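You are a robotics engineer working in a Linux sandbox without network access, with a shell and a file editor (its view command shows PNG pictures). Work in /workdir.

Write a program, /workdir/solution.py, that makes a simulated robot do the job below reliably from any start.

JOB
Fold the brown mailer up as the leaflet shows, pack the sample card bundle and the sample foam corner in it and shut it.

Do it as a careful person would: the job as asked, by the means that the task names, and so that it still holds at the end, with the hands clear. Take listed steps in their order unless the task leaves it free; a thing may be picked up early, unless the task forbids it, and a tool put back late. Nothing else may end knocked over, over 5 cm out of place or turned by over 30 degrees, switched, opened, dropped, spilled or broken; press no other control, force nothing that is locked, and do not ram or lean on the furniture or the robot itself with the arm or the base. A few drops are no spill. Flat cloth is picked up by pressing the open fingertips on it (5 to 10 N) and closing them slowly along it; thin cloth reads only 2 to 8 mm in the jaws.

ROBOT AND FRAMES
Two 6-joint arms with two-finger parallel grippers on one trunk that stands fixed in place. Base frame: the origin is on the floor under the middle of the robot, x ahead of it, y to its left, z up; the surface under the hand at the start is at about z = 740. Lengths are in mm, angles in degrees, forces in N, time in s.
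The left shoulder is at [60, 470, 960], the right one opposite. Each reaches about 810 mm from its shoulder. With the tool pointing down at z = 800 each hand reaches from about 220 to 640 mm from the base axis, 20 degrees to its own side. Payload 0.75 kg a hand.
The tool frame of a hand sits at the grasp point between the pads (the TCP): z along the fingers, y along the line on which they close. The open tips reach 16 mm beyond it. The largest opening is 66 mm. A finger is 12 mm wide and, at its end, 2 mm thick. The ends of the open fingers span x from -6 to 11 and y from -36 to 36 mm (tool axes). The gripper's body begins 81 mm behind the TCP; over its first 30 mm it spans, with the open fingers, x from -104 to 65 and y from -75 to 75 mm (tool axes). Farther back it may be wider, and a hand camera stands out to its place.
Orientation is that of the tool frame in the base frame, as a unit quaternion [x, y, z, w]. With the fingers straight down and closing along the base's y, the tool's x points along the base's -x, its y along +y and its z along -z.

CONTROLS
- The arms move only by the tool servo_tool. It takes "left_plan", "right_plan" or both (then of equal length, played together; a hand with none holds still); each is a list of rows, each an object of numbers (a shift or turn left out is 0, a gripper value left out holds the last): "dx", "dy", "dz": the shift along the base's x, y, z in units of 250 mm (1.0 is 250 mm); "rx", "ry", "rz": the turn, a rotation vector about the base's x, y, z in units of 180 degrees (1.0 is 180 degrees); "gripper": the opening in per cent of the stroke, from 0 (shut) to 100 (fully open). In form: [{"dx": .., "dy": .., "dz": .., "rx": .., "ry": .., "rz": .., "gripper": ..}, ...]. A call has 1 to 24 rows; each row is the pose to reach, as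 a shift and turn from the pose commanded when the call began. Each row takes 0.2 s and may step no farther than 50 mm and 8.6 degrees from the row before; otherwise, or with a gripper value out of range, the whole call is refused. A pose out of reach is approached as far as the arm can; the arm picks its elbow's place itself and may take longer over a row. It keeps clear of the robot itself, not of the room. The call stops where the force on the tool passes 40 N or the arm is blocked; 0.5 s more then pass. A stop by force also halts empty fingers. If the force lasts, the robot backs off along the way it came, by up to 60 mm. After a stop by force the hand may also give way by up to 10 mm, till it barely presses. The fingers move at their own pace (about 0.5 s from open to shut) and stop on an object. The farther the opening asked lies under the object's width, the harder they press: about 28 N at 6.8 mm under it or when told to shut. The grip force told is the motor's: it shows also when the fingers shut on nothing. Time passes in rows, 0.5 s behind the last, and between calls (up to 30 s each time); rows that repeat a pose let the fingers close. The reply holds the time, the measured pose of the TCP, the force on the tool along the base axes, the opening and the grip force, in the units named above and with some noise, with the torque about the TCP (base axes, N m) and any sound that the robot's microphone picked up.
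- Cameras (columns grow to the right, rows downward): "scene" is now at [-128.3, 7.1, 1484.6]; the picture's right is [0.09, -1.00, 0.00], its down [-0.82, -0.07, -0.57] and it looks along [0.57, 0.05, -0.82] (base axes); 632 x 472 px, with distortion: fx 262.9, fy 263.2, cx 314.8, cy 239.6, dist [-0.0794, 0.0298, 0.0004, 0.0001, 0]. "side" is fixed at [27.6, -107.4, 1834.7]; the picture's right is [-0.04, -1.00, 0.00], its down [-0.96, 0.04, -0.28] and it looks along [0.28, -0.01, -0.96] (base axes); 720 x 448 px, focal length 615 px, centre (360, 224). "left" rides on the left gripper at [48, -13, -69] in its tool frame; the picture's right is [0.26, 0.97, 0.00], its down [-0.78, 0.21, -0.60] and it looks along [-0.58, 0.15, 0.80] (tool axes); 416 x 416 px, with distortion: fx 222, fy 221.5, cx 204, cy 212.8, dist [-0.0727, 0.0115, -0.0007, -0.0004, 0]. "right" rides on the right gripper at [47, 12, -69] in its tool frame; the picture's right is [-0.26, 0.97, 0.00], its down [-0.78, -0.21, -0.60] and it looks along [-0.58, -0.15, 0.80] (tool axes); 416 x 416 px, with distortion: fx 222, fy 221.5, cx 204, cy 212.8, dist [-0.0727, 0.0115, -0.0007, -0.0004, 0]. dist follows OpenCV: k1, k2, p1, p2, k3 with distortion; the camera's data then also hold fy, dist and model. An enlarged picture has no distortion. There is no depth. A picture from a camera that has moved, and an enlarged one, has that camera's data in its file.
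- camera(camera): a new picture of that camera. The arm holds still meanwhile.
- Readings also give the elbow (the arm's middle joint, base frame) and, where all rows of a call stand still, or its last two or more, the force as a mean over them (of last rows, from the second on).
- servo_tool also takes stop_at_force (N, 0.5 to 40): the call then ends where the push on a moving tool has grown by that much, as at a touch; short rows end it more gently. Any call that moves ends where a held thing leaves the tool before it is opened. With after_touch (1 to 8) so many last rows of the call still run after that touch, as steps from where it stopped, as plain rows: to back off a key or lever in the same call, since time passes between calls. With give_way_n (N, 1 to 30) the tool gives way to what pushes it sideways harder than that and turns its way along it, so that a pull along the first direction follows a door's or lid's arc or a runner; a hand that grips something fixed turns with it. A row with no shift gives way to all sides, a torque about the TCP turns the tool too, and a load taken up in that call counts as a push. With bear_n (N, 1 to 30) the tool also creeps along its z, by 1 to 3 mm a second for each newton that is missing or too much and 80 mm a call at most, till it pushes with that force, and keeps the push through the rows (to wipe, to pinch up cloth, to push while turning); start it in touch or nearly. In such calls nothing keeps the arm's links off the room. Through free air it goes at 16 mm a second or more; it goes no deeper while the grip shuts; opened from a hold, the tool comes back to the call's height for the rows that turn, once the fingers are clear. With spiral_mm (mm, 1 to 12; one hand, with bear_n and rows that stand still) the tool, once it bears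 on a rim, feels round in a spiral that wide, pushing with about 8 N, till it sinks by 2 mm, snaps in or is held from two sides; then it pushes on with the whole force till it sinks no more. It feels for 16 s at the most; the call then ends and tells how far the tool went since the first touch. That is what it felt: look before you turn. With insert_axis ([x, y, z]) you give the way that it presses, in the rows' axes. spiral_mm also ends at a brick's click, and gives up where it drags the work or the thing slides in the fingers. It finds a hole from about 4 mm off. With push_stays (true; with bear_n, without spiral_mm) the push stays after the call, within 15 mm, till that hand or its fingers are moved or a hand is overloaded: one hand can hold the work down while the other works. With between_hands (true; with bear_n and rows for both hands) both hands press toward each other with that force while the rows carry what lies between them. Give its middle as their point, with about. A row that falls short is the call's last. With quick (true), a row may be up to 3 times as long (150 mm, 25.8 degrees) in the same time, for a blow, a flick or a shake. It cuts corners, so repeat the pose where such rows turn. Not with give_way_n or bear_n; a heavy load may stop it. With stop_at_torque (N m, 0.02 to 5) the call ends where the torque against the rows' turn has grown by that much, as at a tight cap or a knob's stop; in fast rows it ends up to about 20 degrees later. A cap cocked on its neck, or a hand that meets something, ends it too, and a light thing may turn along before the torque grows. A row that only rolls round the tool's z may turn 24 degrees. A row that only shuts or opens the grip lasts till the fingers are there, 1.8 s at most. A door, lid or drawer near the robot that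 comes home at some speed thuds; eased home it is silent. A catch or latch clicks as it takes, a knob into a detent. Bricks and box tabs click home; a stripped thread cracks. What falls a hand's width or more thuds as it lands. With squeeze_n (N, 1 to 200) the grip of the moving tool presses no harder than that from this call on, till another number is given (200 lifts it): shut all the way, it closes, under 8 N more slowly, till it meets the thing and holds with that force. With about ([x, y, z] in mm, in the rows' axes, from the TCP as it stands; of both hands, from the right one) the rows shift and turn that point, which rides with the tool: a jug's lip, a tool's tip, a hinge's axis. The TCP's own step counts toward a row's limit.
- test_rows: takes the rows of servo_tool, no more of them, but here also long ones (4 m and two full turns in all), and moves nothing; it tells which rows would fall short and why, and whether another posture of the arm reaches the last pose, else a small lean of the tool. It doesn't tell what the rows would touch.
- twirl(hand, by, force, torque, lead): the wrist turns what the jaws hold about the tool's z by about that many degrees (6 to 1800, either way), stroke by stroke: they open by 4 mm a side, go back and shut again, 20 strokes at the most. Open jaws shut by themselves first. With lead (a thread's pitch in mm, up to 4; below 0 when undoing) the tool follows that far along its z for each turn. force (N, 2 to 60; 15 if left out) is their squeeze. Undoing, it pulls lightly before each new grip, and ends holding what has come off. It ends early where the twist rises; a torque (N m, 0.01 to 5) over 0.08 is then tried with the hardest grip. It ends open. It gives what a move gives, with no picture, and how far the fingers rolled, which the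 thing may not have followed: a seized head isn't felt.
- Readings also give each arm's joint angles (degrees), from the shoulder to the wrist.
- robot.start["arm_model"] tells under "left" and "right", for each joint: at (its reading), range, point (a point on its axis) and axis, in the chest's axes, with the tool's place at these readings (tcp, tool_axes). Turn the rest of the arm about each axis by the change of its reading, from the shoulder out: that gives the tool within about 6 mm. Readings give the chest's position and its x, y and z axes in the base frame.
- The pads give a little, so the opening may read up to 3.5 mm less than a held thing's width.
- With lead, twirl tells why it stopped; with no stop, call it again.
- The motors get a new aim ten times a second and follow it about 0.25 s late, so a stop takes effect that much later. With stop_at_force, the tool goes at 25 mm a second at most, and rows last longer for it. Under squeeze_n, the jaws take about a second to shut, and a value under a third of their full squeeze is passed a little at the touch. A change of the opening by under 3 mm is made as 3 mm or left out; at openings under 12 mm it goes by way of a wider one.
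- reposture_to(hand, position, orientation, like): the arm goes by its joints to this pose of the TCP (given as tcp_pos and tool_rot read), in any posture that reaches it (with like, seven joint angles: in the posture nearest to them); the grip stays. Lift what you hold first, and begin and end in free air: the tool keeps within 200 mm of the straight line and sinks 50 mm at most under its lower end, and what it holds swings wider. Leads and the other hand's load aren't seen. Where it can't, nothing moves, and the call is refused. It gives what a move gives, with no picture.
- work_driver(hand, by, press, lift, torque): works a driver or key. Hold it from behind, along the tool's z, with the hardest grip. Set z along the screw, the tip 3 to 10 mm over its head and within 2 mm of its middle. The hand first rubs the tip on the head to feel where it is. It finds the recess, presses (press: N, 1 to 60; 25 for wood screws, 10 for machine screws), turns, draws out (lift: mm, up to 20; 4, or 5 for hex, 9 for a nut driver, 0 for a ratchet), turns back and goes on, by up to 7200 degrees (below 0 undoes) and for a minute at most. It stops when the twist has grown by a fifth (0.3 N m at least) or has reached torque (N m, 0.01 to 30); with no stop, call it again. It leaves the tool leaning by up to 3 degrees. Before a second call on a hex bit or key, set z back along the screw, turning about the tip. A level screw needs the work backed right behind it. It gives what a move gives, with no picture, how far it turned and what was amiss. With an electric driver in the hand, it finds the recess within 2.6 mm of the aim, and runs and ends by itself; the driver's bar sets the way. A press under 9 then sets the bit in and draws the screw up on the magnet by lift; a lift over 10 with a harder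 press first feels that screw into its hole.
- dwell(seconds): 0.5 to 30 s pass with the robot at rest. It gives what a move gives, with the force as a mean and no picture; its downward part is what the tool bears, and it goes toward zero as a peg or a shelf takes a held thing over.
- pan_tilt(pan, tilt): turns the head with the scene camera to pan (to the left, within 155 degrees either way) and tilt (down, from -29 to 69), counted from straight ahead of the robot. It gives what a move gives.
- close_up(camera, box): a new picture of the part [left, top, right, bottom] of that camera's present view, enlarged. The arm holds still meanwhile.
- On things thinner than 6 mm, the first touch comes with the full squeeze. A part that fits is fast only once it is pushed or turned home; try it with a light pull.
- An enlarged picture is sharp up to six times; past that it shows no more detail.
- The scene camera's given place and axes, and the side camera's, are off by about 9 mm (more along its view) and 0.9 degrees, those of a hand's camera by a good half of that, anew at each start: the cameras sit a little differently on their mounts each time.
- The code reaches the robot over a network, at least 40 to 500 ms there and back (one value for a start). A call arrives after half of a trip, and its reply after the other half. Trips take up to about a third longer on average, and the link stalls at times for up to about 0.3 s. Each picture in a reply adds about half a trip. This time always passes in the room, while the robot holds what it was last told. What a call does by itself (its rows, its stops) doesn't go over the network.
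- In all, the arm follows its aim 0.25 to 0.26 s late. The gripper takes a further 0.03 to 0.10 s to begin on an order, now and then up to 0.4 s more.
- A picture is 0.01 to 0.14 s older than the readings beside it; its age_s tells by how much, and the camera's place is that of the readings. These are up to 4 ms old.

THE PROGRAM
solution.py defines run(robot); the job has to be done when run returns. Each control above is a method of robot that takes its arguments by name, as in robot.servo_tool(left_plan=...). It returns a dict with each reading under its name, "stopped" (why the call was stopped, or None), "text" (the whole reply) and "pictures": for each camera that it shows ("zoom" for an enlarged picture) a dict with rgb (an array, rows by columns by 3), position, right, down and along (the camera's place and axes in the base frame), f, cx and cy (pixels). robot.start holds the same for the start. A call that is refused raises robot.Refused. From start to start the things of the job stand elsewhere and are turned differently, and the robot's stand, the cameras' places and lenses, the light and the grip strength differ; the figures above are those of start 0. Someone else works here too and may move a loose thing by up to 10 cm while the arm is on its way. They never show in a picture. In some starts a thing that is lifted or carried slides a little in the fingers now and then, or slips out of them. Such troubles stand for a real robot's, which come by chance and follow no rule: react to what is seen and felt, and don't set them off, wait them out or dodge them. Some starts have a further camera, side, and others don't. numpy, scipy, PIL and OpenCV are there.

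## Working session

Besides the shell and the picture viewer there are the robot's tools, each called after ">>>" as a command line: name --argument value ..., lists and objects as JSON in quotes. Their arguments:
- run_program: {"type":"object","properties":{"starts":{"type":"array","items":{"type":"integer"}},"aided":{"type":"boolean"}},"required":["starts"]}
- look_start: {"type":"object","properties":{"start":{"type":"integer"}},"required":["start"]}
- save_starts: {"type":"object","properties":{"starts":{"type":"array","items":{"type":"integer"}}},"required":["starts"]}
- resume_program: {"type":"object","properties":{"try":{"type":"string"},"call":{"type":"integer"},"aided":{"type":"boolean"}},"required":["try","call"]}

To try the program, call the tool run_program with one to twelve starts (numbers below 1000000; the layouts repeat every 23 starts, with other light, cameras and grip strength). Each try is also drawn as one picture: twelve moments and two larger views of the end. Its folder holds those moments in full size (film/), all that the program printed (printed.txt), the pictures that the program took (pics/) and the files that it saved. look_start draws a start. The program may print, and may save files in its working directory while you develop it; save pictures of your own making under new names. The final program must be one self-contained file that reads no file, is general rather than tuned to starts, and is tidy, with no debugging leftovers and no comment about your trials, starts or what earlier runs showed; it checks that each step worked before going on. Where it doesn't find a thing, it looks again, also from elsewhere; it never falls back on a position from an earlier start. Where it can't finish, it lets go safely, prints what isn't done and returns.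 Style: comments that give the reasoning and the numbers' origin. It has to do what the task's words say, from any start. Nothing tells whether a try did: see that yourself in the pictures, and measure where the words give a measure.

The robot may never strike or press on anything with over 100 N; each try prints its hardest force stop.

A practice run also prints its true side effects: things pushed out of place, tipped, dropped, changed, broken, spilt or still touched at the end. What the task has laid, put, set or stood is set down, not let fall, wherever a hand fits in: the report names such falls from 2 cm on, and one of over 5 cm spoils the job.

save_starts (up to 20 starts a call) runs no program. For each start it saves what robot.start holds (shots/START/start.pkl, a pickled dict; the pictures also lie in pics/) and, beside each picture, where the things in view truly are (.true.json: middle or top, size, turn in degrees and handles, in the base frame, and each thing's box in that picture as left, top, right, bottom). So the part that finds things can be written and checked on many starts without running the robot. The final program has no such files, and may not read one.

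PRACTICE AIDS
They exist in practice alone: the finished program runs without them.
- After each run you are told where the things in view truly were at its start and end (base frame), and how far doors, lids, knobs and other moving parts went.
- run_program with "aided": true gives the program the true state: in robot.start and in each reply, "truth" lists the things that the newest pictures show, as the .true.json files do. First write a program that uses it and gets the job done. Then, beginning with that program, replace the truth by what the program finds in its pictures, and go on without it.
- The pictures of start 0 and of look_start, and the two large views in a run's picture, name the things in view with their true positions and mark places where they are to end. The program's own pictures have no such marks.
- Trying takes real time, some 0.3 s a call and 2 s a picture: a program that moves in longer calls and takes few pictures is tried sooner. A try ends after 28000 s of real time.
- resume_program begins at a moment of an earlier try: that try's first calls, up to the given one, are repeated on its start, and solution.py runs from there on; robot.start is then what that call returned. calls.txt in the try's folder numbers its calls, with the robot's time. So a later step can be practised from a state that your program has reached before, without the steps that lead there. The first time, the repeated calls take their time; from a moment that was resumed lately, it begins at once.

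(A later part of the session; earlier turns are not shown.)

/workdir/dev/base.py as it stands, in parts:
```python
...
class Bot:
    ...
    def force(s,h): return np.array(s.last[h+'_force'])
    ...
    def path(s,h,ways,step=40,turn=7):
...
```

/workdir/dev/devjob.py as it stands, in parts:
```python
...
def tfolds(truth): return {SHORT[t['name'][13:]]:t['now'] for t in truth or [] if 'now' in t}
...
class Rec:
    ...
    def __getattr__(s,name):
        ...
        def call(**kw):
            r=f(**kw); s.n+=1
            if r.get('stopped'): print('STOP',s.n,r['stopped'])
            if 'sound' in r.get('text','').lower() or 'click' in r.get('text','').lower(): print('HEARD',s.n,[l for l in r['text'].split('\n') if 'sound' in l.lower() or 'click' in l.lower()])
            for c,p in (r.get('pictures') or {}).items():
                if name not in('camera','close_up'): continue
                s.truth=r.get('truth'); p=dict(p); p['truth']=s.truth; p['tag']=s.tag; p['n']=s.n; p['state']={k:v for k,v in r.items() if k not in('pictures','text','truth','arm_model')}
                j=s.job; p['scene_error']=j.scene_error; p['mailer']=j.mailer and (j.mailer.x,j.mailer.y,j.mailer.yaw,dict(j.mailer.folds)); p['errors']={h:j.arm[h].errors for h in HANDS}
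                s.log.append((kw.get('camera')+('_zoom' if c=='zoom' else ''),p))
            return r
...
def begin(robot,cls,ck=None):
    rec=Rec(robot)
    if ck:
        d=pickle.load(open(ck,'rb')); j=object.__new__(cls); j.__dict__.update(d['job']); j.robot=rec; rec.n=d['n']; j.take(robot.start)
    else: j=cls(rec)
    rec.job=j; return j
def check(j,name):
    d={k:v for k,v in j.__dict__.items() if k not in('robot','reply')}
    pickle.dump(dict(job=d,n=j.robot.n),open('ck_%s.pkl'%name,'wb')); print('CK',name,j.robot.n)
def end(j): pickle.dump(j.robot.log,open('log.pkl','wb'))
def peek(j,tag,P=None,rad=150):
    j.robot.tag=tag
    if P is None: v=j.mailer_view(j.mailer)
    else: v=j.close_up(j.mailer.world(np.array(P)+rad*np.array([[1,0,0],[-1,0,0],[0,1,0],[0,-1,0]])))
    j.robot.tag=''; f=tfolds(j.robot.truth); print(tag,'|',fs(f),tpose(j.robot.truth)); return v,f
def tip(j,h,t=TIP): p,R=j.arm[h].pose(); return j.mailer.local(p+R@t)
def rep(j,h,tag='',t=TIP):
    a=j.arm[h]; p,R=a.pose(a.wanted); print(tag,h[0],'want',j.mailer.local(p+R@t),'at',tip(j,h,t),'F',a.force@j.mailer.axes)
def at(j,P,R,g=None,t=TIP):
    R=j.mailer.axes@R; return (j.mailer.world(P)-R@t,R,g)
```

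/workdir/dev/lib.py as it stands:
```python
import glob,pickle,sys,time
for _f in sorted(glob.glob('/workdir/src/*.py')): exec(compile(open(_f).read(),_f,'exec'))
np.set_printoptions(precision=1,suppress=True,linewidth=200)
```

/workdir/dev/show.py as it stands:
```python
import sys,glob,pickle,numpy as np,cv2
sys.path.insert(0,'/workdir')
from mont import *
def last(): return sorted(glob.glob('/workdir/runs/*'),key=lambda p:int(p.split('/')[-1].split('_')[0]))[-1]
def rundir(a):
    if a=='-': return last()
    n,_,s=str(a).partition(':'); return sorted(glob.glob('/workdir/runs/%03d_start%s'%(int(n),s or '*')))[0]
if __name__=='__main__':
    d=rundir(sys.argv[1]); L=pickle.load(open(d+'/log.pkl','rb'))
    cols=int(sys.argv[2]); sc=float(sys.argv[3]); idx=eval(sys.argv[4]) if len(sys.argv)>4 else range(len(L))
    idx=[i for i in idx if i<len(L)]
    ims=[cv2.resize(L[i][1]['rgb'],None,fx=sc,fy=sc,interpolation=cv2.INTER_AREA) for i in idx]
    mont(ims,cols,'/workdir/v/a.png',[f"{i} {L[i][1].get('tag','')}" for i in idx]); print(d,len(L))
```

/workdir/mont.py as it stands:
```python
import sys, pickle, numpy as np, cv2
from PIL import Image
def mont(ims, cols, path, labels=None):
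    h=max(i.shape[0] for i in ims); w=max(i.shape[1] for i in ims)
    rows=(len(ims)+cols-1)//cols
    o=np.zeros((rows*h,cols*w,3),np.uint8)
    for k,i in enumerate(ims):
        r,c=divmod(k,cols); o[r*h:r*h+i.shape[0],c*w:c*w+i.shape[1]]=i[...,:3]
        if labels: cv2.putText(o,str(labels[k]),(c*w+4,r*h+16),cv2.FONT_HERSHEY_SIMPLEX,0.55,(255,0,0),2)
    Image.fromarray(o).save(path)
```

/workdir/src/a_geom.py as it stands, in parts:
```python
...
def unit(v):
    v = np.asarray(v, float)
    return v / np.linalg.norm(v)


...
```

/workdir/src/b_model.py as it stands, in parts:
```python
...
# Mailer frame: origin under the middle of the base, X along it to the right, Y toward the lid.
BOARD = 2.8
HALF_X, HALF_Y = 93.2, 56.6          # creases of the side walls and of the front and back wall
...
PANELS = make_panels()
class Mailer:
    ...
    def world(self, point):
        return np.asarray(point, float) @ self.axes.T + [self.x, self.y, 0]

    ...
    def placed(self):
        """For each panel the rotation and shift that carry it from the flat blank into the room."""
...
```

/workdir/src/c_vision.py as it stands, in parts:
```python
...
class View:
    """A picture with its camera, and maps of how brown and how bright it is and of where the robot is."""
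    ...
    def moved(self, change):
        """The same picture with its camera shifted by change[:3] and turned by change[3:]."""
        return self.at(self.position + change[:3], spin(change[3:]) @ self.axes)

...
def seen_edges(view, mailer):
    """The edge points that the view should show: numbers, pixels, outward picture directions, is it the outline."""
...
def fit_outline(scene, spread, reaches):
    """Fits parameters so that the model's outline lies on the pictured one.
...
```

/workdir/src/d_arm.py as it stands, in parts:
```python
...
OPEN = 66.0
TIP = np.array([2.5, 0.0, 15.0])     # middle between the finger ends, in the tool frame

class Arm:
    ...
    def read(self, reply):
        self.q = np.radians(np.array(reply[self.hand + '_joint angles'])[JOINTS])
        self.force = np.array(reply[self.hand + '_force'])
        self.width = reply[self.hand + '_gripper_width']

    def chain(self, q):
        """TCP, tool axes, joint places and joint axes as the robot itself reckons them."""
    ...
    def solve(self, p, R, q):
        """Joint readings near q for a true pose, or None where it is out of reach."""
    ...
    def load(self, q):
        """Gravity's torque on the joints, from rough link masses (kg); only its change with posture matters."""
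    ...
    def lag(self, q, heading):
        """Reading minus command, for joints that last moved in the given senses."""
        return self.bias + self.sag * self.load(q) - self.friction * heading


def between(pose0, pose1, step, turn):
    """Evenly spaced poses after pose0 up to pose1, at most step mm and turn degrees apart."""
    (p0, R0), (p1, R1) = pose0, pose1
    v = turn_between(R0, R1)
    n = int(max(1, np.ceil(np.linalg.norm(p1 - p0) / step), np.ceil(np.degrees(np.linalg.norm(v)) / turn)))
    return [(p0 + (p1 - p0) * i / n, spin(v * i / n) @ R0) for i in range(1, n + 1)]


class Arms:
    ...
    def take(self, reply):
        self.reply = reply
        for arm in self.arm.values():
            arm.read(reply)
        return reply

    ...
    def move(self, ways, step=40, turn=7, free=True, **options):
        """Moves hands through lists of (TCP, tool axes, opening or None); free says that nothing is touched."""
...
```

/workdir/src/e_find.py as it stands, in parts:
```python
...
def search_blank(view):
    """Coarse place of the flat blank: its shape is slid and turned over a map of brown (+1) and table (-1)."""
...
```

```bash
cd /workdir; python3 - <<'E'
import re
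s=open('src/f_cell.py').read()
s=s.replace("View(self.take(self.robot.camera(camera=camera))['pictures'][camera])","View(self.robot.camera(camera=camera)['pictures'][camera])")
s=s.replace("View(self.take(self.robot.close_up(camera='scene', box=box))['pictures']['zoom'])","View(self.robot.close_up(camera='scene', box=box)['pictures']['zoom'])")
open('src/f_cell.py','w').write(s)
s=open('dev/devjob.py').read()
s=s.replace("p['state']={k:v for k,v in r.items()","p['state']={k:v for k,v in s.job.reply.items()")
s=s.replace("rec.n=d['n']; j.take(robot.start)","rec.n=d['n']; j.reply=d['reply']")
s=s.replace("dict(job=d,n=j.robot.n)","dict(job=d,n=j.robot.n,reply={k:v for k,v in j.reply.items() if k!='pictures'})")
open('dev/devjob.py','w').write(s)
E
cat > dev/t5.py <<'E'
import sys; sys.path.insert(0,'/workdir/dev')
from lib import *
import json
for st in range(23):
    s0=pickle.load(open('/workdir/shots/%d/start.pkl'%st,'rb')); v=View(s0['pictures']['scene']); t0=time.time(); g=search_blank(v)
    m=[t for t in json.load(open('/workdir/shots/%d/pics/000_scene.true.json'%st))['things'] if t['name']=='brown mailer'][0]
    class R: start=s0
    c=Cell(R); f,n,sh=c.fit_mailer(v,g); bad=[]
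    for h in HANDS:
        a=c.arm[h]; q=a.solve(REST[h],DOWN,a.q); last=(REST[h],DOWN); k=0
        for i,pose in enumerate(list(c.survey_poses(h,f))+[last]):
            if a.solve(*pose,q) is None: bad.append((h[0],i,'skip')); continue
            for ps in between(last,pose,48,8):
                qn=a.solve(*ps,q)
                if qn is None or abs(qn[4])<0.3: bad.append((h[0],i,'path')); break
                q=qn
            last=pose
    print(st,m['centre'][:2],m['yaw'],np.array([f.x,f.y,f.yaw]),n,'%.2f'%sh,bad)
E
python3 dev/t5.py
```

```text
0 [289.0, -76.0] -112.0 [ 278.8  -89.3 -112.5] 276 0.79 [('r', 9, 'path')]
1 [302.0, 64.0] -97.0 [301.6  67.7 -96.7] 307 0.84 [('l', 9, 'path')]
2 [254.0, -22.0] -71.0 [248.3 -12.6 -72.6] 273 0.81 [('r', 9, 'path')]
3 [372.0, 7.0] -53.0 [368.2  14.  -52.5] 336 0.93 []
4 [354.0, 116.0] -79.0 [371.3 118.  -81.1] 224 0.66 [('l', 1, 'path')]
5 [347.0, -48.0] -77.0 [342.2 -35.7 -77.6] 304 0.76 [('r', 9, 'path')]
6 [331.0, 21.0] -57.0 [321.7  20.3 -57.2] 321 0.95 [('l', 9, 'path')]
7 [323.0, 23.0] -92.0 [340.3  29.6 -92.2] 261 0.70 [('l', 9, 'path')]
8 [319.0, -35.0] -72.0 [296.1 -34.  -71.3] 258 0.81 [('r', 9, 'path')]
9 [311.0, -40.0] -162.0 [ 321.1  -45.1 -162.1] 295 0.96 [('r', 9, 'path')]
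10 [312.0, -55.0] -58.0 [305.5 -43.7 -58.5] 269 0.75 [('r', 9, 'path')]
11 [231.0, -14.0] -101.0 [ 244.2  -13.5 -101.5] 243 0.95 [('r', 9, 'path')]
12 [387.0, 130.0] -88.0 [382.5 142.  -89. ] 347 0.86 [('l', 1, 'path'), ('l', 2, 'path')]
13 [253.0, -77.0] -82.0 [258.5 -62.1 -82. ] 259 0.87 [('r', 9, 'path')]
14 [353.0, -128.0] -121.0 [ 367.6 -135.7 -120.7] 286 0.80 [('r', 1, 'path'), ('r', 2, 'path')]
15 [328.0, -53.0] -111.0 [ 333.3  -46.4 -111.2] 330 0.89 [('r', 9, 'path')]
16 [325.0, -21.0] -80.0 [337.2  -9.3 -79.6] 340 0.94 []
17 [248.0, 89.0] -111.0 [ 250.    92.  -110.5] 266 0.86 [('l', 9, 'path')]
18 [326.0, -28.0] -123.0 [ 334.8  -18.7 -123.1] 312 0.78 [('r', 9, 'path')]
19 [312.0, -130.0] -77.0 [ 321.8 -119.7  -76.7] 249 0.65 [('r', 1, 'path'), ('r', 9, 'path')]
20 [302.0, 71.0] -92.0 [312.2  74.9 -92.1] 238 0.65 [('l', 9, 'path')]
21 [279.0, -58.0] -113.0 [ 257.8  -58.8 -112.7] 282 0.97 [('r', 9, 'path')]
22 [274.0, -75.0] -64.0 [285.1 -73.3 -62.8] 229 0.77 [('r', 9, 'path')]
```

```bash
cd /workdir; python3 - <<'E'
s=open('src/f_cell.py').read()
a=s.index("# Hand poses for calibrating"); b=s.index("class Cell")
s=s[:a]+'''# Hand poses for calibrating: lean of the fingers forward and inward, turn about the vertical, distance of the camera.
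# None leans straight away from the shoulder, where the wrist would be singular.
SURVEY = ((0.0, 0.0, -20, 290), (0.5, -0.2, -50, 230), (0.3, -0.3, -100, 250), (0.0, 0.0, -90, 210), (-0.25, 0.3, -70, 280),
          (-0.3, 0.6, 10, 270), (-0.4, 0.6, 60, 230), (0.1, 0.2, 100, 260), (0.0, 0.2, 40, 220), (0.2, 0.1, -10, 240))


'''+s[b:]
open('src/f_cell.py','w').write(s)
E
python3 dev/t5.py | sed 's/.*\[\(.*\)\]$/\1/' | tr '\n' ';'
```

```text
;;;;;;;;;;;;;;;;;;;;;;;
```

>>> run_program --starts '[12]' --aided true

```text
start 12: the program crashed; ended at 16 s after 12 calls; force stops 0; side effects: none; picture: runs/018_start12/film.png
truly, at the start (base frame, mm): brown mailer middle [387.0, 130.0, 741.0], turned -88.0 degrees; sample card bundle middle [391.0, 453.0, 748.0], turned 55.0 degrees; brown mailer inside top [391.0, 130.0, 743.0], turned -88.0 degrees; sample foam corner middle [531.0, -172.0, 748.0], turned 33.0 degrees; brown mailer right wall top middle [391.0, -30.0, 741.0], turned to 0.0 degrees (shut 90.0, open 0.0); brown mailer right inner wall middle [392.0, -64.0, 741.0], turned to 0.0 degrees (shut 90.0, open 0.0); brown mailer right outer wall middle [391.0, 5.0, 741.0], turned to -0.0 degrees (shut 90.0, open 0.0); brown mailer right front ear middle [304.0, 13.0, 741.0], turned to -0.0 degrees (shut 90.0, open 0.0); brown mailer right back ear middle [477.0, 18.0, 741.0], turned to 0.0 degrees (shut 90.0, open 0.0); brown mailer front wall middle [300.0, 128.0, 741.0], turned to 0.0 degrees (shut 90.0, open 0.0); brown mailer back wall middle [475.0, 132.0, 741.0], turned to -0.0 degrees (shut 90.0, open 0.0); brown mailer left wall top middle [383.0, 290.0, 741.0], turned to 0.0 degrees (shut 90.0, open 0.0); brown mailer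 left outer wall middle [384.0, 255.0, 741.0], turned to -0.0 degrees (shut 90.0, open 0.0); brown mailer left inner wall middle [382.0, 324.0, 741.0], turned to 0.0 degrees (shut 90.0, open 0.0); brown mailer left front ear middle [298.0, 243.0, 741.0], turned to -0.0 degrees (shut 90.0, open 0.0); brown mailer right lid wing middle [565.0, 30.0, 741.0], turned to 0.0 degrees (shut 90.0, open 0.0)
truly, at the end (base frame, mm): brown mailer middle [387.0, 130.0, 741.0], turned -88.0 degrees; sample card bundle middle [391.0, 453.0, 748.0], turned 55.0 degrees; brown mailer inside top [391.0, 130.0, 743.0], turned -88.0 degrees; sample foam corner middle [531.0, -172.0, 748.0], turned 33.0 degrees; brown mailer left inner wall middle [382.0, 324.0, 741.0], turned to 0.0 degrees (shut 90.0, open 0.0); brown mailer left wall top middle [383.0, 290.0, 741.0], turned to 0.0 degrees (shut 90.0, open 0.0); brown mailer left front ear middle [298.0, 243.0, 741.0], turned to -0.0 degrees (shut 90.0, open 0.0); brown mailer left outer wall middle [384.0, 255.0, 741.0], turned to -0.0 degrees (shut 90.0, open 0.0); brown mailer left back ear middle [471.0, 247.0, 741.0], turned to 0.0 degrees (shut 90.0, open 0.0); brown mailer front wall middle [300.0, 128.0, 741.0], turned to 0.0 degrees (shut 90.0, open 0.0); brown mailer left lid wing middle [559.0, 240.0, 741.0], turned to 0.0 degrees (shut 90.0, open 0.0); brown mailer back wall middle [475.0, 132.0, 741.0], turned to -0.0 degrees (shut 90.0, open 0.0); brown mailer right inner wall middle [392.0, -64.0, 741.0], turned to 0.0 degrees (shut 90.0, open 0.0); brown mailer lid middle [562.0, 135.0, 741.0], turned to -0.0 degrees (shut 90.0, open 0.0); brown mailer right wall top middle [391.0, -30.0, 741.0], turned to 0.0 degrees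 (shut 90.0, open 0.0); brown mailer right front ear middle [304.0, 13.0, 741.0], turned to -0.0 degrees (shut 90.0, open 0.0)
truly, parts that move: brown mailer right wall top turns from 90 (shut) to 0 (open) degrees: 0 at the start, 0 to 0 on the way, 0 at the end; brown mailer right inner wall turns from 90 (shut) to 0 (open) degrees: 0 at the start, 0 to 0 on the way, 0 at the end; brown mailer right outer wall turns from 90 (shut) to 0 (open) degrees: -0 at the start, -0 to -0 on the way, -0 at the end; brown mailer right front ear turns from 90 (shut) to 0 (open) degrees: -0 at the start, -0 to -0 on the way, -0 at the end; brown mailer right back ear turns from 90 (shut) to 0 (open) degrees: 0 at the start, 0 to 0 on the way, 0 at the end; brown mailer front wall turns from 90 (shut) to 0 (open) degrees: 0 at the start, 0 to 0 on the way, 0 at the end; brown mailer back wall turns from 90 (shut) to 0 (open) degrees: -0 at the start, -0 to -0 on the way, -0 at the end; brown mailer left wall top turns from 90 (shut) to 0 (open) degrees: 0 at the start, 0 to 0 on the way, 0 at the end
Traceback (most recent call last):
  File "solution.py", line 6, in run
    j.prepare(); m=j.mailer; print('blank',m.x,m.y,m.yaw,j.scene_error[:3],np.degrees(j.scene_error[3:]))
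    ~~~~~~~~~^^
  File "/workdir/src/f_cell.py", line 126, in prepare
    raise Failed('the flat mailer was not found')
lib.Failed: the flat mailer was not found
```

```bash
cd /workdir; cat > dev/vis.py <<'E'
from devjob import *
from show import *
def load(a): return pickle.load(open(rundir(a)+'/log.pkl','rb'))
def draw(view,m,sc=1.0,allp=True):
    im=cv2.resize(view.data['rgb'],None,fx=sc,fy=sc,interpolation=cv2.INTER_AREA if sc<1 else cv2.INTER_CUBIC)
    ch,px,ac,ol=seen_edges(view,m)
    for u,o in zip(px,ol):
        if o or allp: cv2.circle(im,tuple(map(int,(u+.5)*sc)),1,(255,0,0) if o else (0,160,0),-1)
    return im
def offline(st=12):
    class R: start=pickle.load(open('/workdir/shots/%d/start.pkl'%st,'rb'))
    return Cell(R)
E
cat > dev/t6.py <<'E'
import sys; sys.path.insert(0,'/workdir/dev')
from vis import *
L=load('18'); c=offline(); g=search_blank(View(L[0][1])); v=View(L[1][1]); f,n,sh=c.fit_mailer(v,g); print(g.x,g.y,g.yaw,f.x,f.y,f.yaw,n,sh)
mont([draw(v,g),draw(v,f)],2,'/workdir/v/a.png')
E
python3 dev/t6.py
```

```text
388.0 142.0 -88 382.6461458643923 138.55607197948441 -88.66043218299102 102 0.2469733656174334
```

View /workdir/v/a.png

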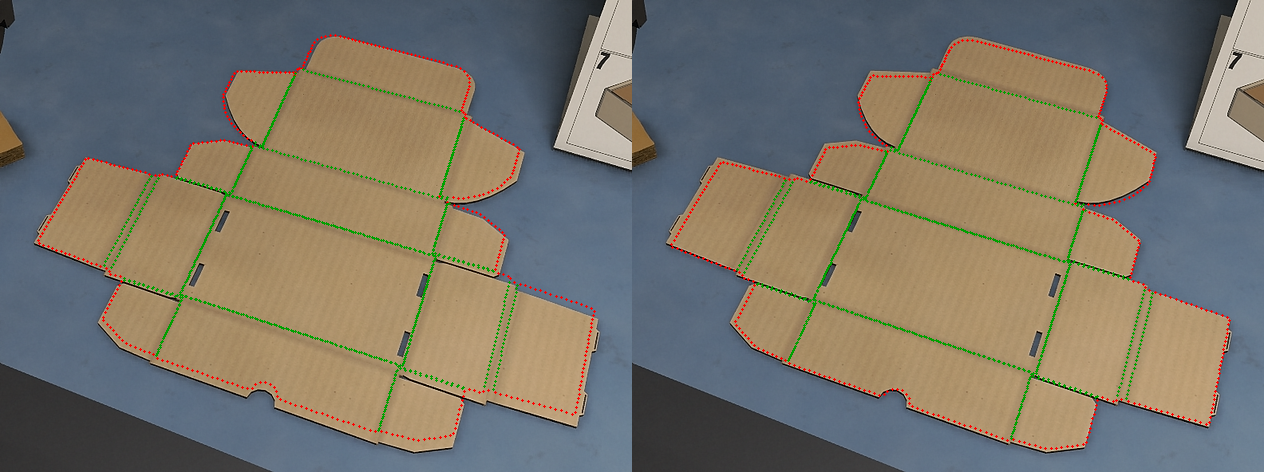

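```bash
cd /workdir; python3 - <<'E'
s=open('src/f_cell.py').read()
s=s.replace('''        blank, count, share = self.fit_mailer(view, guess)
        return (blank, view) if count > 100 and share > 0.4 else (None, None)
''','''        blank = self.fit_mailer(view, guess)[0]
        _, _, count, share = self.fit_camera(view, blank)
        return (blank, view) if count > 120 and share > 0.6 else (None, None)

    @staticmethod
    def fit_camera(view, blank):
        return fit_outline(lambda x: (view.moved(x), blank), [12] * 3 + [0.02] * 3, (30, 30, 20, 12, 8, 5, 4))
''')
s=s.replace("change = fit_outline(lambda c: (view.moved(c), self.mailer), [8] * 3 + [0.015] * 3, (30, 30, 20, 12, 8, 5, 4))[0]","change = self.fit_camera(view, self.mailer)[0]")
open('src/f_cell.py','w').write(s)
E
cat >> dev/t6.py <<'E'
r=c.fit_camera(v,f); print(r[0],r[2:])
E
python3 dev/t6.py
```

```text
388.0 142.0 -88 382.6461458643923 138.55607197948441 -88.66043218299102 102 0.2469733656174334
[14.   3.2 -6.  -0.   0.   0. ] (362, np.float64(0.8765133171912833))
```

>>> run_program --starts '[12]' --aided true

```text
start 12: the program ran to its end; ended at 130 s after 90 calls; force stops 0; side effects: none; picture: runs/019_start12/film.png
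truly, at the start (base frame, mm): brown mailer middle [387.0, 130.0, 741.0], turned -88.0 degrees; sample card bundle middle [391.0, 453.0, 748.0], turned 55.0 degrees; brown mailer inside top [391.0, 130.0, 743.0], turned -88.0 degrees; sample foam corner middle [531.0, -172.0, 748.0], turned 33.0 degrees; brown mailer right wall top middle [391.0, -30.0, 741.0], turned to 0.0 degrees (shut 90.0, open 0.0); brown mailer right inner wall middle [392.0, -64.0, 741.0], turned to 0.0 degrees (shut 90.0, open 0.0); brown mailer right outer wall middle [391.0, 5.0, 741.0], turned to -0.0 degrees (shut 90.0, open 0.0); brown mailer right front ear middle [304.0, 13.0, 741.0], turned to -0.0 degrees (shut 90.0, open 0.0); brown mailer right back ear middle [477.0, 18.0, 741.0], turned to 0.0 degrees (shut 90.0, open 0.0); brown mailer front wall middle [300.0, 128.0, 741.0], turned to 0.0 degrees (shut 90.0, open 0.0); brown mailer back wall middle [475.0, 132.0, 741.0], turned to -0.0 degrees (shut 90.0, open 0.0); brown mailer left wall top middle [383.0, 290.0, 741.0], turned to 0.0 degrees (shut 90.0, open 0.0); brown mailer left outer wall middle [384.0, 255.0, 741.0], turned to -0.0 degrees (shut 90.0, open 0.0); brown mailer left inner wall middle [382.0, 324.0, 741.0], turned to 0.0 degrees (shut 90.0, open 0.0); brown mailer left front ear middle [298.0, 243.0, 741.0], turned to -0.0 degrees (shut 90.0, open 0.0); brown mailer right lid wing middle [565.0, 30.0, 741.0], turned to 0.0 degrees (shut 90.0, open 0.0)
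truly, at the end (base frame, mm): brown mailer middle [391.0, 130.0, 742.0], turned -88.0 degrees; sample card bundle middle [391.0, 453.0, 748.0], turned 55.0 degrees; brown mailer inside top [395.0, 130.0, 743.0], turned -88.0 degrees; sample foam corner middle [531.0, -172.0, 748.0], turned 33.0 degrees; brown mailer left inner wall middle [385.0, 324.0, 742.0], turned to -0.0 degrees (shut 90.0, open 0.0); brown mailer left wall top middle [386.0, 290.0, 742.0], turned to 0.3 degrees (shut 90.0, open 0.0); brown mailer left front ear middle [301.0, 243.0, 742.0], turned to 0.0 degrees (shut 90.0, open 0.0); brown mailer left outer wall middle [387.0, 255.0, 742.0], turned to 0.0 degrees (shut 90.0, open 0.0); brown mailer left back ear middle [474.0, 248.0, 742.0], turned to 0.0 degrees (shut 90.0, open 0.0); brown mailer front wall middle [303.0, 128.0, 742.0], turned to 0.0 degrees (shut 90.0, open 0.0); brown mailer left lid wing middle [563.0, 240.0, 742.0], turned to 0.0 degrees (shut 90.0, open 0.0); brown mailer back wall middle [479.0, 133.0, 742.0], turned to -0.0 degrees (shut 90.0, open 0.0); brown mailer right inner wall middle [396.0, -64.0, 742.0], turned to -0.0 degrees (shut 90.0, open 0.0); brown mailer lid middle [565.0, 135.0, 742.0], turned to 0.0 degrees (shut 90.0, open 0.0); brown mailer right wall top middle [395.0, -30.0, 742.0], turned to 0.1 degrees (shut 90.0, open 0.0); brown mailer right front ear middle [308.0, 13.0, 742.0], turned to 0.0 degrees (shut 90.0, open 0.0)
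truly, parts that move: brown mailer right wall top turns from 90 (shut) to 0 (open) degrees: 0 at the start, 0 to 0.1 on the way, 0.1 at the end; brown mailer right inner wall turns from 90 (shut) to 0 (open) degrees: 0 at the start, 0 to 0 on the way, -0 at the end; brown mailer right outer wall turns from 90 (shut) to 0 (open) degrees: -0 at the start, -0 to -0 on the way, -0 at the end; brown mailer right front ear turns from 90 (shut) to 0 (open) degrees: -0 at the start, -0 to -0 on the way, 0 at the end; brown mailer right back ear turns from 90 (shut) to 0 (open) degrees: 0 at the start, 0 to 0 on the way, 0 at the end; brown mailer front wall turns from 90 (shut) to 0 (open) degrees: 0 at the start, 0 to 0 on the way, 0 at the end; brown mailer back wall turns from 90 (shut) to 0 (open) degrees: -0 at the start, -0 to -0 on the way, -0 at the end; brown mailer left wall top turns from 90 (shut) to 0 (open) degrees: 0 at the start, 0 to 0.3 on the way, 0.3 at the end
blank 391.34810690298855 129.40843035247482 -88.68535270206371 [22.4 -5.3 -6.2] [-0.4  0.4  0.1]
left [-0.1  0.4  0.7  0.1 -2.  -2.1] [ 0.3 -2.2 -0.5] [-0.3 -0.7  0. ] [-0.3  1.5 -0.2] [-0.5 -0.3 -0.2]
right [ 0.3  0.4  0.3 -2.4 -1.   0.7] [-0.6  2.6  2. ] [ 0.4 -0.   0. ] [ 2.6 -5.5  3.6] [ 0.  -0.1  0.3]
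CK cal 52
left ['13.2/0.6', '7.8/1.2', '5.5/1.9', '5.1/6.8', '5.0/11.6', '4.7/20.9']
touch |  [389.0, 127.0, -88.0, 0]
left ['9.4/1.1', '6.0/0.8', '4.7/4.6', '4.7/13.2', '4.0/21.2', '4.0/27.9']
touch |  [389.0, 128.0, -88.0, 0]
right ['10.9/1.9', '8.6/1.2', '5.0/0.8', '5.0/1.7', '4.7/1.5', '4.4/6.1']
touch |  [389.0, 128.0, -88.0, 0]
right ['11.2/1.6', '7.2/0.5', '4.2/2.6', '3.7/6.2', '4.2/6.8', '4.6/9.9']
touch |  [391.0, 130.0, -88.0, 0]
```

```bash
cd /workdir; sed -i 's/TIP = np.array(\[2.5, 0.0, 15.0\])/TIP = np.array([2.5, 0.0, 16.0])/' src/d_arm.py; sed -i 's/^BOARD = 2.8/BOARD = 3.0/' src/b_model.py
cat > dev/coll.py <<'E'
from lib import *
from scipy.spatial import cKDTree
def boxpts(x,y,z,s=12):
    g=[np.linspace(a,b,max(2,int(abs(b-a)/s)+2)) for a,b in (x,y,z)]; P=np.stack(np.meshgrid(*g,indexing='ij'),-1).reshape(-1,3)
    lo,hi=P.min(0),P.max(0); return P[((P==lo)|(P==hi)).any(1)]
def hand_cloud(hand,g):
    parts={}
    for s,n in ((-1,'f-'),(1,'f+')):
        P=[]
        for d in list(range(0,74,5))+[85,97]:
            w=5.5+0.32*min(d,73)
            P+=[[2.5+x,s*(g/2+y),16-d] for x in np.linspace(-w,w,3+int(w/6)) for y in (0.087*min(d,73),min(1.8+0.43*d,27))]
        parts[n]=np.array(P)
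    cy=13*SIDE[hand]
    parts['rail']=boxpts((-25,25),(-77,77),(-110,-81)); parts['cam']=boxpts((30,68),(cy-18,cy+18),(-105,-62))
    parts['d405']=boxpts((-104,-25),(-23,23),(-150,-95)); parts['wrist']=boxpts((-30,30),(-30,30),(-220,-110),18)
    return parts
def cloud(arm,q,g):
    p,R=arm.pose(q); parts={k:p+v@R.T for k,v in hand_cloud(arm.hand,g).items()}
    _,_,pts,_=arm.chain(q); a,b=pts[2],pts[4]; u=unit(b-a); v=unit(np.cross(u,[0,0.1,1])); w=np.cross(u,v)
    parts['forearm']=np.array([a+(b-a)*t+32*(np.cos(k)*v+np.sin(k)*w) for t in np.linspace(0,1,14) for k in np.arange(0,6.2,0.8)])
    return parts
def boxdist(P,lo,hi):
    d=np.maximum(np.array(lo)-P,P-np.array(hi)); return np.where((d<0).all(1),d.max(1),np.linalg.norm(d.clip(0),axis=1))
def panel_dist(m,P,names=None):
    out={}
    for n,(R,t) in m.placed().items():
        if names and n not in names: continue
        L=(P-t)@R; o=PANELS[n]['outline']; near=(L[:,:2]>o.min(0)-25).all(1)&(L[:,:2]<o.max(0)+25).all(1)&(abs(L[:,2])<25)
        if not near.any(): continue
        c=o.astype(np.float32); d=np.array([max(0,-cv2.pointPolygonTest(c,(float(x),float(y)),True)) for x,y in L[near,:2]])
        out[n]=np.hypot(d,L[near,2]-1.5).min()-1.5
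    return out
def audit(j,qs,gs,panels=False):
    C={h:cloud(j.arm[h],qs[h],gs[h]) for h in HANDS}; out={}
    A={h:np.vstack(list(C[h].values())) for h in HANDS}; N={h:np.concatenate([[k]*len(v) for k,v in C[h].items()]) for h in HANDS}
    d,i=cKDTree(A['left']).query(A['right']); k=d.argmin(); out['arms']=(d[k],N['left'][i[k]]+'/'+N['right'][k],18)
    for h in HANDS:
        d=boxdist(A[h],[-400,-605,-100],[185,605,93]); out[h[0]+' deck']=(d.min(),N[h][d.argmin()],10)
        d=boxdist(A[h],[495,-700,-100],[900,110,265]); out[h[0]+' leaflet']=(d.min(),N[h][d.argmin()],10)
        k=~np.isin(N[h],['f-','f+']); out[h[0]+' table']=(A[h][k,2].min(),N[h][k][A[h][k,2].argmin()],12)
        out[h[0]+' q5']=(abs(np.degrees(qs[h][4])),'',14); a=j.arm[h]
        lim=np.degrees(np.minimum(qs[h]-a.limits[:,0],a.limits[:,1]-qs[h])); out[h[0]+' lim']=(lim.min(),'j%d'%lim.argmin(),8)
        out[h[0]+' reach']=(np.degrees(np.radians(168.7)-qs[h][2]),'',22)
        if panels and j.mailer:
            for part,P in C[h].items():
                if panels=='body' and part in('f-','f+'): continue
                for n,d in panel_dist(j.mailer,P).items(): out['%s %s:%s'%(h[0],part,n)]=(d,'',6)
    return out
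def watch(j,panels='body'):
    play=j.play
    def wrapped(commands,**o):
        worst={}; gs={h:j.arm[h].opening for h in HANDS}
        for i in range(max(map(len,commands.values()))):
            qs={h:j.arm[h].q for h in HANDS}
            for h,p in commands.items():
                q,g=p[min(i,len(p)-1)]; qs[h]=q+j.arm[h].lag(q,0); gs[h]=gs[h] if g is None else g
            for k,v in audit(j,qs,gs,panels).items():
                if v[0]<v[2] and (k=='arms' or k[0] in [h[0] for h in commands]) and v[0]<worst.get(k,(1e9,))[0]: worst[k]=v
        s=' '.join('%s=%.0f%s;'%(k,v[0],v[1] and '('+v[1]+')') for k,v in worst.items())
        if s and s!=getattr(watch,'last',''): print('   !',sys._getframe(2).f_code.co_name,sys._getframe(2).f_lineno,s)
        watch.last=s
        return play(commands,**o)
    j.play=wrapped
class Mock:
    Refused=Exception
    def __init__(s,st=12): s.start=pickle.load(open('/workdir/shots/%d/start.pkl'%st,'rb'))
def mock(cls,m,st=12):
    j=cls(Mock(st)); j.mailer=m
    for h,a in j.arm.items(): a.q=a.wanted=a.command=a.solve(REST[h],DOWN,a.q)
    def play(commands,**o):
        for h,p in commands.items():
            a=j.arm[h]; a.q=a.command=p[-1][0]
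            for q,g in p:
                if g is not None: a.opening=a.width=g
        return True
    j.play=play; return j
E
sed -i "s/if k not in('robot','reply')}/if k not in('robot','reply','play')}/" dev/devjob.py
cat > solution.py <<'E'
import sys; sys.path.insert(0,'/workdir/dev')
from devjob import *
from coll import *
def press(j,h,P,R,force,g=None,t=TIP):
    P=np.array(P,float); j.move({h:[at(j,P+[0,0,50],R,g,t),at(j,P+[0,0,9],R,g,t)]}); f0=j.arm[h].force[2]; z=3
    while z>-25:
        j.move({h:[at(j,P+[0,0,z],R,g,t)]},free=False); f=j.arm[h].force[2]-f0
        if f>force: break
        z-=np.clip((force-f)/2.5,1.5,4)
    return z
def run(robot):
    j=begin(robot,Cell,'/workdir/runs/019_start12/ck_cal.pkl')
    try:
        watch(j)
        RH=aim([-0.8,0,-1],[0,0,1])
        press(j,'right',[60,10,3],RH,14,50); rep(j,'right')
        v,_=peek(j,'held'); j.mailer=j.fit_mailer(v,j.mailer)[0]; print(j.mailer.x,j.mailer.y,j.mailer.yaw)
        R=aim([0,0.25,-1],[-1,0,0]); T=TIP+[0,-33.5*np.sign(R[1,1]),0]; X=-30
        j.move({'left':[at(j,[X,-125,110],R,66,T)]})
        z=press(j,'left',[X,-124,0],R,3,66,T); rep(j,'left','down',T)
        def look(tag):
            rep(j,'left',tag,T); peek(j,tag,(0,-60,30),110); j.robot.tag=tag; j.picture('left')
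        j.move({'left':[at(j,[X,-110,z+1],R,66,T)]},step=3,free=False); look('pre')
        def arc(a0,a1,r): j.move({'left':[at(j,[X,-56.6-r*np.cos(a),r*np.sin(a)],R,66,T) for a in np.radians(np.linspace(a0,a1,int(abs(a1-a0)/4)+1))]},free=False)
        arc(2,12,54); look('12'); arc(12,38,54); look('38')
        def push(a):
            j.move({'left':[at(j,[X,-56.6-38/np.tan(np.radians(a))-1.5,38],R,66,T)]},step=6,free=False)
        for a in (70,90,110,120):
            push(a); look('push%d'%a); push(42); peek(j,'off',(0,-60,30),110)
            if a==90: j.robot.dwell(seconds=30); peek(j,'30s',(0,-60,30),110)
        j.robot.dwell(seconds=30); j.robot.dwell(seconds=30); peek(j,'60s',(0,-60,30),110)
    finally: end(j)
E
```

```text
(no output)
```

>>> resume_program --try "019_start12" --call 52 --aided true

```text
start 12: the program ran to its end; ended at 233 s after 52 calls; force stops 0; side effects: sample box is still touched; picture: runs/020_start12/film.png
truly, at the start (base frame, mm): brown mailer middle [387.0, 130.0, 741.0], turned -88.0 degrees; sample card bundle middle [391.0, 453.0, 748.0], turned 55.0 degrees; brown mailer inside top [391.0, 130.0, 743.0], turned -88.0 degrees; sample foam corner middle [531.0, -172.0, 748.0], turned 33.0 degrees; brown mailer right wall top middle [391.0, -30.0, 741.0], turned to 0.0 degrees (shut 90.0, open 0.0); brown mailer right inner wall middle [392.0, -64.0, 741.0], turned to 0.0 degrees (shut 90.0, open 0.0); brown mailer right outer wall middle [391.0, 5.0, 741.0], turned to -0.0 degrees (shut 90.0, open 0.0); brown mailer right front ear middle [304.0, 13.0, 741.0], turned to -0.0 degrees (shut 90.0, open 0.0); brown mailer right back ear middle [477.0, 18.0, 741.0], turned to 0.0 degrees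 (shut 90.0, open 0.0); brown mailer front wall middle [300.0, 128.0, 741.0], turned to 0.0 degrees (shut 90.0, open 0.0); brown mailer back wall middle [475.0, 132.0, 741.0], turned to -0.0 degrees (shut 90.0, open 0.0); brown mailer left wall top middle [383.0, 290.0, 741.0], turned to 0.0 degrees (shut 90.0, open 0.0); brown mailer left outer wall middle [384.0, 255.0, 741.0], turned to -0.0 degrees (shut 90.0, open 0.0); brown mailer left inner wall middle [382.0, 324.0, 741.0], turned to 0.0 degrees (shut 90.0, open 0.0); brown mailer left front ear middle [298.0, 243.0, 741.0], turned to -0.0 degrees (shut 90.0, open 0.0); brown mailer right lid wing middle [565.0, 30.0, 741.0], turned to 0.0 degrees (shut 90.0, open 0.0)
truly, at the end (base frame, mm): brown mailer middle [394.0, 139.0, 741.0], turned -90.0 degrees; sample card bundle middle [391.0, 453.0, 748.0], turned 55.0 degrees; brown mailer inside top [398.0, 139.0, 743.0], turned -90.0 degrees; sample foam corner middle [531.0, -172.0, 748.0], turned 33.0 degrees; brown mailer right outer wall middle [394.0, 14.0, 742.0], turned to 0.0 degrees (shut 90.0, open 0.0); brown mailer front wall middle [307.0, 139.0, 742.0], turned to 0.7 degrees (shut 90.0, open 0.0); brown mailer right back ear middle [481.0, 24.0, 742.0], turned to 0.0 degrees (shut 90.0, open 0.0); brown mailer right wall top middle [394.0, -21.0, 742.0], turned to -0.0 degrees (shut 90.0, open 0.0); brown mailer back wall middle [483.0, 139.0, 741.0], turned to -0.0 degrees (shut 90.0, open 0.0); brown mailer left front ear middle [308.0, 254.0, 742.0], turned to 0.0 degrees (shut 90.0, open 0.0); brown mailer right front ear middle [308.0, 24.0, 742.0], turned to 0.0 degrees (shut 90.0, open 0.0); brown mailer right inner wall middle [394.0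, -55.0, 742.0], turned to -0.0 degrees (shut 90.0, open 0.0); brown mailer left outer wall middle [394.0, 264.0, 741.0], turned to -0.0 degrees (shut 90.0, open 0.0); brown mailer right lid wing middle [569.0, 34.0, 742.0], turned to 0.0 degrees (shut 90.0, open 0.0); brown mailer left wall top middle [394.0, 299.0, 741.0], turned to 0.0 degrees (shut 90.0, open 0.0); brown mailer lid middle [569.0, 139.0, 741.0], turned to 0.0 degrees (shut 90.0, open 0.0)
truly, parts that move: brown mailer right wall top turns from 90 (shut) to 0 (open) degrees: 0 at the start, 0 to 0 on the way, -0 at the end; brown mailer right inner wall turns from 90 (shut) to 0 (open) degrees: 0 at the start, 0 to 0 on the way, -0 at the end; brown mailer right outer wall turns from 90 (shut) to 0 (open) degrees: -0 at the start, -0 to -0 on the way, 0 at the end; brown mailer right front ear turns from 90 (shut) to 0 (open) degrees: -0 at the start, -0 to -0 on the way, 0 at the end; brown mailer right back ear turns from 90 (shut) to 0 (open) degrees: 0 at the start, 0 to 0 on the way, 0 at the end; brown mailer front wall turns from 90 (shut) to 0 (open) degrees: 0 at the start, 0 to 0.7 on the way, 0.7 at the end; brown mailer back wall turns from 90 (shut) to 0 (open) degrees: -0 at the start, -0 to -0 on the way, -0 at the end; brown mailer left wall top turns from 90 (shut) to 0 (open) degrees: 0 at the start, 0 to 0 on the way, 0 at the end
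   ! press 7 r table=9(d405);
   ! press 7 r table=7(d405); r d405:right inner=4;
   ! press 7 r table=5(d405); r d405:right inner=2;
   ! press 7 r table=4(d405); r d405:right inner=1;
   ! press 7 r table=2(d405); r d405:right inner=-1;
   ! press 7 r table=1(d405); r d405:right inner=-1;
   ! press 7 r table=-1(d405); r d405:right inner=1;
 r want [ 60.   10.  -19.8] at [51.9 18.2  6.7] F [ 7.2 -4.4 15.4]
held |  [391.0, 137.0, -89.0, 0]
394.8756558771479 136.5364443997849 -89.16857497101309
down l want [ -30. -124.   -0.] at [ -30.3 -126.     0.7] F [-2.7 -2.   7.6]
pre l want [ -30. -110.    1.] at [ -30.4 -116.8    0.8] F [-4.3 -7.8  4.3]
pre |  [392.0, 138.0, -89.0, 0]
12 l want [ -30.  -109.4   11.2] at [ -32.1 -109.7    7.6] F [ 1.1 -0.1 -1.1]
12 |  [394.0, 139.0, -90.0, 0]
38 l want [-30.  -99.2  33.2] at [-31.1 -99.6  29.6] F [ 0.   0.2 -2. ]
38 |  [394.0, 139.0, -90.0, 0]
push70 l want [-30.  -71.9  38. ] at [-30.4 -71.9  38.8] F [-0.7 -1.8  1.5]
push70 |  [394.0, 139.0, -90.0, 0]
off |  [394.0, 139.0, -90.0, 0]
push90 l want [-30.  -58.1  38. ] at [-30.  -57.8  38.5] F [-0.9 -1.2  0.6]
push90 |  [394.0, 139.0, -90.0, 0]
off |  [394.0, 139.0, -90.0, 0]
30s |  [394.0, 139.0, -90.0, 0]
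push110 l want [-30.  -44.3  38. ] at [-29.7 -42.6  40.3] F [-0.4 -1.8  1. ]
push110 |  [394.0, 139.0, -90.0, 0]
off |  [394.0, 139.0, -90.0, 0]
push120 l want [-30.  -36.2  38. ] at [-30.1 -35.9  39.9] F [-0.5 -0.6  0.5]
push120 |  [394.0, 139.0, -90.0, 0]
off |  [394.0, 139.0, -90.0, 0]
60s |  [394.0, 139.0, -90.0, 0]
```

```bash
cd /workdir; python3 dev/show.py 20 3 1 "[1,2,4]"
```

```text
/workdir/runs/020_start12 21
```

View /workdir/v/a.png

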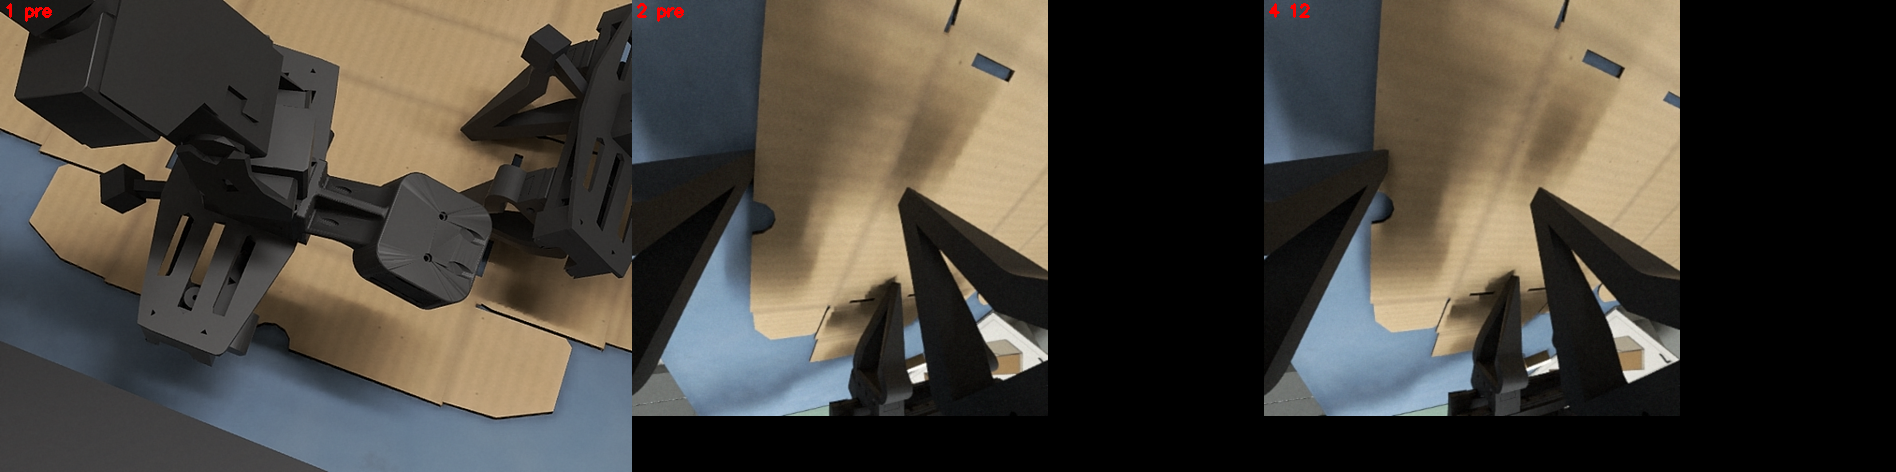

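```bash
cd /workdir; cat > solution.py <<'E'
import sys; sys.path.insert(0,'/workdir/dev')
from devjob import *
from coll import *
def press(j,h,P,R,force,g=None,t=TIP):
    P=np.array(P,float); j.move({h:[at(j,P+[0,0,50],R,g,t),at(j,P+[0,0,9],R,g,t)]}); f0=j.arm[h].force[2]; z=3
    while z>-25:
        j.move({h:[at(j,P+[0,0,z],R,g,t)]},free=False); f=j.arm[h].force[2]-f0
        if f>force: break
        z-=np.clip((force-f)/2.5,1.5,4)
    return z
def tf(j,n,P=(0,-60,30)):
    j.close_up(j.mailer.world(np.array(P)+110*np.array([[1,0,0],[-1,0,0],[0,1,0],[0,-1,0]]))); return tfolds(j.robot.truth).get(n,np.nan)
def run(robot):
    j=begin(robot,Cell,'/workdir/runs/019_start12/ck_cal.pkl')
    try:
        watch(j)
        RH=aim([-0.6,-0.2,-1],[0,0,-1])
        press(j,'right',[30,50,3],RH,20,50); rep(j,'right')
        for tilt,pre in ((14,6),(14,12),(14,20),(7,12),(22,12),(30,12)):
            v,_=peek(j,'held'); j.mailer=j.fit_mailer(v,j.mailer)[0]
            R=aim([0,np.tan(np.radians(tilt)),-1],[1,0,0]); T=TIP+[0,-33.5*np.sign(R[1,1]),0]; X=-30
            j.move({'left':[at(j,[X,-125,110],R,66,T)]})
            z=press(j,'left',[X,-124,0],R,3,66,T)
            j.move({'left':[at(j,[X,-119+pre,z+1],R,66,T)]},step=3,free=False); print('tilt',tilt,'pre',pre,tip(j,'left',T),j.arm['left'].force@j.mailer.axes)
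            r=62.4-pre
            for zz in (2,4,6,9,12,16,22):
                j.move({'left':[at(j,[X,-56.6-np.sqrt(62.4**2-zz**2)+pre,zz],R,66,T)]},free=False); a=tf(j,'front')
                print('   ',zz,tip(j,'left',T)[1:],(j.arm['left'].force@j.mailer.axes)[1:],a)
                if tip(j,'left',T)[2]>5 and a<1.5: break
            j.move({'left':[at(j,[X,-135,40],R,66,T)]},free=False)
    finally: end(j)
E
```

```text
(no output)
```

>>> resume_program --try "019_start12" --call 52 --aided true

```text
start 12: the program crashed; ended at 77 s after 0 calls; force stops 0; side effects: none; picture: runs/021_start12/film.png
truly, at the start (base frame, mm): brown mailer middle [387.0, 130.0, 741.0], turned -88.0 degrees; sample card bundle middle [391.0, 453.0, 748.0], turned 55.0 degrees; brown mailer inside top [391.0, 130.0, 743.0], turned -88.0 degrees; sample foam corner middle [531.0, -172.0, 748.0], turned 33.0 degrees; brown mailer right wall top middle [391.0, -30.0, 741.0], turned to 0.0 degrees (shut 90.0, open 0.0); brown mailer right inner wall middle [392.0, -64.0, 741.0], turned to 0.0 degrees (shut 90.0, open 0.0); brown mailer right outer wall middle [391.0, 5.0, 741.0], turned to -0.0 degrees (shut 90.0, open 0.0); brown mailer right front ear middle [304.0, 13.0, 741.0], turned to -0.0 degrees (shut 90.0, open 0.0); brown mailer right back ear middle [477.0, 18.0, 741.0], turned to 0.0 degrees (shut 90.0, open 0.0); brown mailer front wall middle [300.0, 128.0, 741.0], turned to 0.0 degrees (shut 90.0, open 0.0); brown mailer back wall middle [475.0, 132.0, 741.0], turned to -0.0 degrees (shut 90.0, open 0.0); brown mailer left wall top middle [383.0, 290.0, 741.0], turned to 0.0 degrees (shut 90.0, open 0.0); brown mailer left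 outer wall middle [384.0, 255.0, 741.0], turned to -0.0 degrees (shut 90.0, open 0.0); brown mailer left inner wall middle [382.0, 324.0, 741.0], turned to 0.0 degrees (shut 90.0, open 0.0); brown mailer left front ear middle [298.0, 243.0, 741.0], turned to -0.0 degrees (shut 90.0, open 0.0); brown mailer right lid wing middle [565.0, 30.0, 741.0], turned to 0.0 degrees (shut 90.0, open 0.0)
truly, at the end (base frame, mm): brown mailer middle [387.0, 130.0, 741.0], turned -88.0 degrees; sample card bundle middle [391.0, 453.0, 748.0], turned 55.0 degrees; brown mailer inside top [391.0, 130.0, 743.0], turned -88.0 degrees; sample foam corner middle [531.0, -172.0, 748.0], turned 33.0 degrees; brown mailer left inner wall middle [382.0, 324.0, 741.0], turned to 0.0 degrees (shut 90.0, open 0.0); brown mailer left wall top middle [383.0, 290.0, 741.0], turned to 0.0 degrees (shut 90.0, open 0.0); brown mailer left front ear middle [298.0, 243.0, 741.0], turned to -0.0 degrees (shut 90.0, open 0.0); brown mailer left outer wall middle [384.0, 255.0, 741.0], turned to -0.0 degrees (shut 90.0, open 0.0); brown mailer left back ear middle [471.0, 247.0, 741.0], turned to 0.0 degrees (shut 90.0, open 0.0); brown mailer front wall middle [300.0, 128.0, 741.0], turned to 0.0 degrees (shut 90.0, open 0.0); brown mailer left lid wing middle [559.0, 240.0, 741.0], turned to 0.0 degrees (shut 90.0, open 0.0); brown mailer back wall middle [475.0, 132.0, 741.0], turned to -0.0 degrees (shut 90.0, open 0.0); brown mailer right inner wall middle [392.0, -64.0, 741.0], turned to 0.0 degrees (shut 90.0, open 0.0); brown mailer lid middle [562.0, 135.0, 741.0], turned to -0.0 degrees (shut 90.0, open 0.0); brown mailer right wall top middle [391.0, -30.0, 741.0], turned to 0.0 degrees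 (shut 90.0, open 0.0); brown mailer right front ear middle [304.0, 13.0, 741.0], turned to -0.0 degrees (shut 90.0, open 0.0)
truly, parts that move: brown mailer right wall top turns from 90 (shut) to 0 (open) degrees: 0 at the start, 0 to 0 on the way, 0 at the end; brown mailer right inner wall turns from 90 (shut) to 0 (open) degrees: 0 at the start, 0 to 0 on the way, 0 at the end; brown mailer right outer wall turns from 90 (shut) to 0 (open) degrees: -0 at the start, -0 to -0 on the way, -0 at the end; brown mailer right front ear turns from 90 (shut) to 0 (open) degrees: -0 at the start, -0 to -0 on the way, -0 at the end; brown mailer right back ear turns from 90 (shut) to 0 (open) degrees: 0 at the start, 0 to 0 on the way, 0 at the end; brown mailer front wall turns from 90 (shut) to 0 (open) degrees: 0 at the start, 0 to 0 on the way, 0 at the end; brown mailer back wall turns from 90 (shut) to 0 (open) degrees: -0 at the start, -0 to -0 on the way, -0 at the end; brown mailer left wall top turns from 90 (shut) to 0 (open) degrees: 0 at the start, 0 to 0 on the way, 0 at the end
Traceback (most recent call last):
  File "solution.py", line 18, in run
    press(j,'right',[30,50,3],RH,20,50); rep(j,'right')
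    ~~~~~^^^^^^^^^^^^^^^^^^^^^^^^^^^^^^
  File "solution.py", line 5, in press
    P=np.array(P,float); j.move({h:[at(j,P+[0,0,50],R,g,t),at(j,P+[0,0,9],R,g,t)]}); f0=j.arm[h].force[2]; z=3
                         ~~~~~~^^^^^^^^^^^^^^^^^^^^^^^^^^^^^^^^^^^^^^^^^^^^^^^^^^^^
  File "/workdir/src/d_arm.py", line 149, in move
    raise Failed(f'the {hand} arm does not reach {np.round(pose[0] + TABLE)}')
lib.Failed: the right arm does not reach [444.  95. 808.]
```

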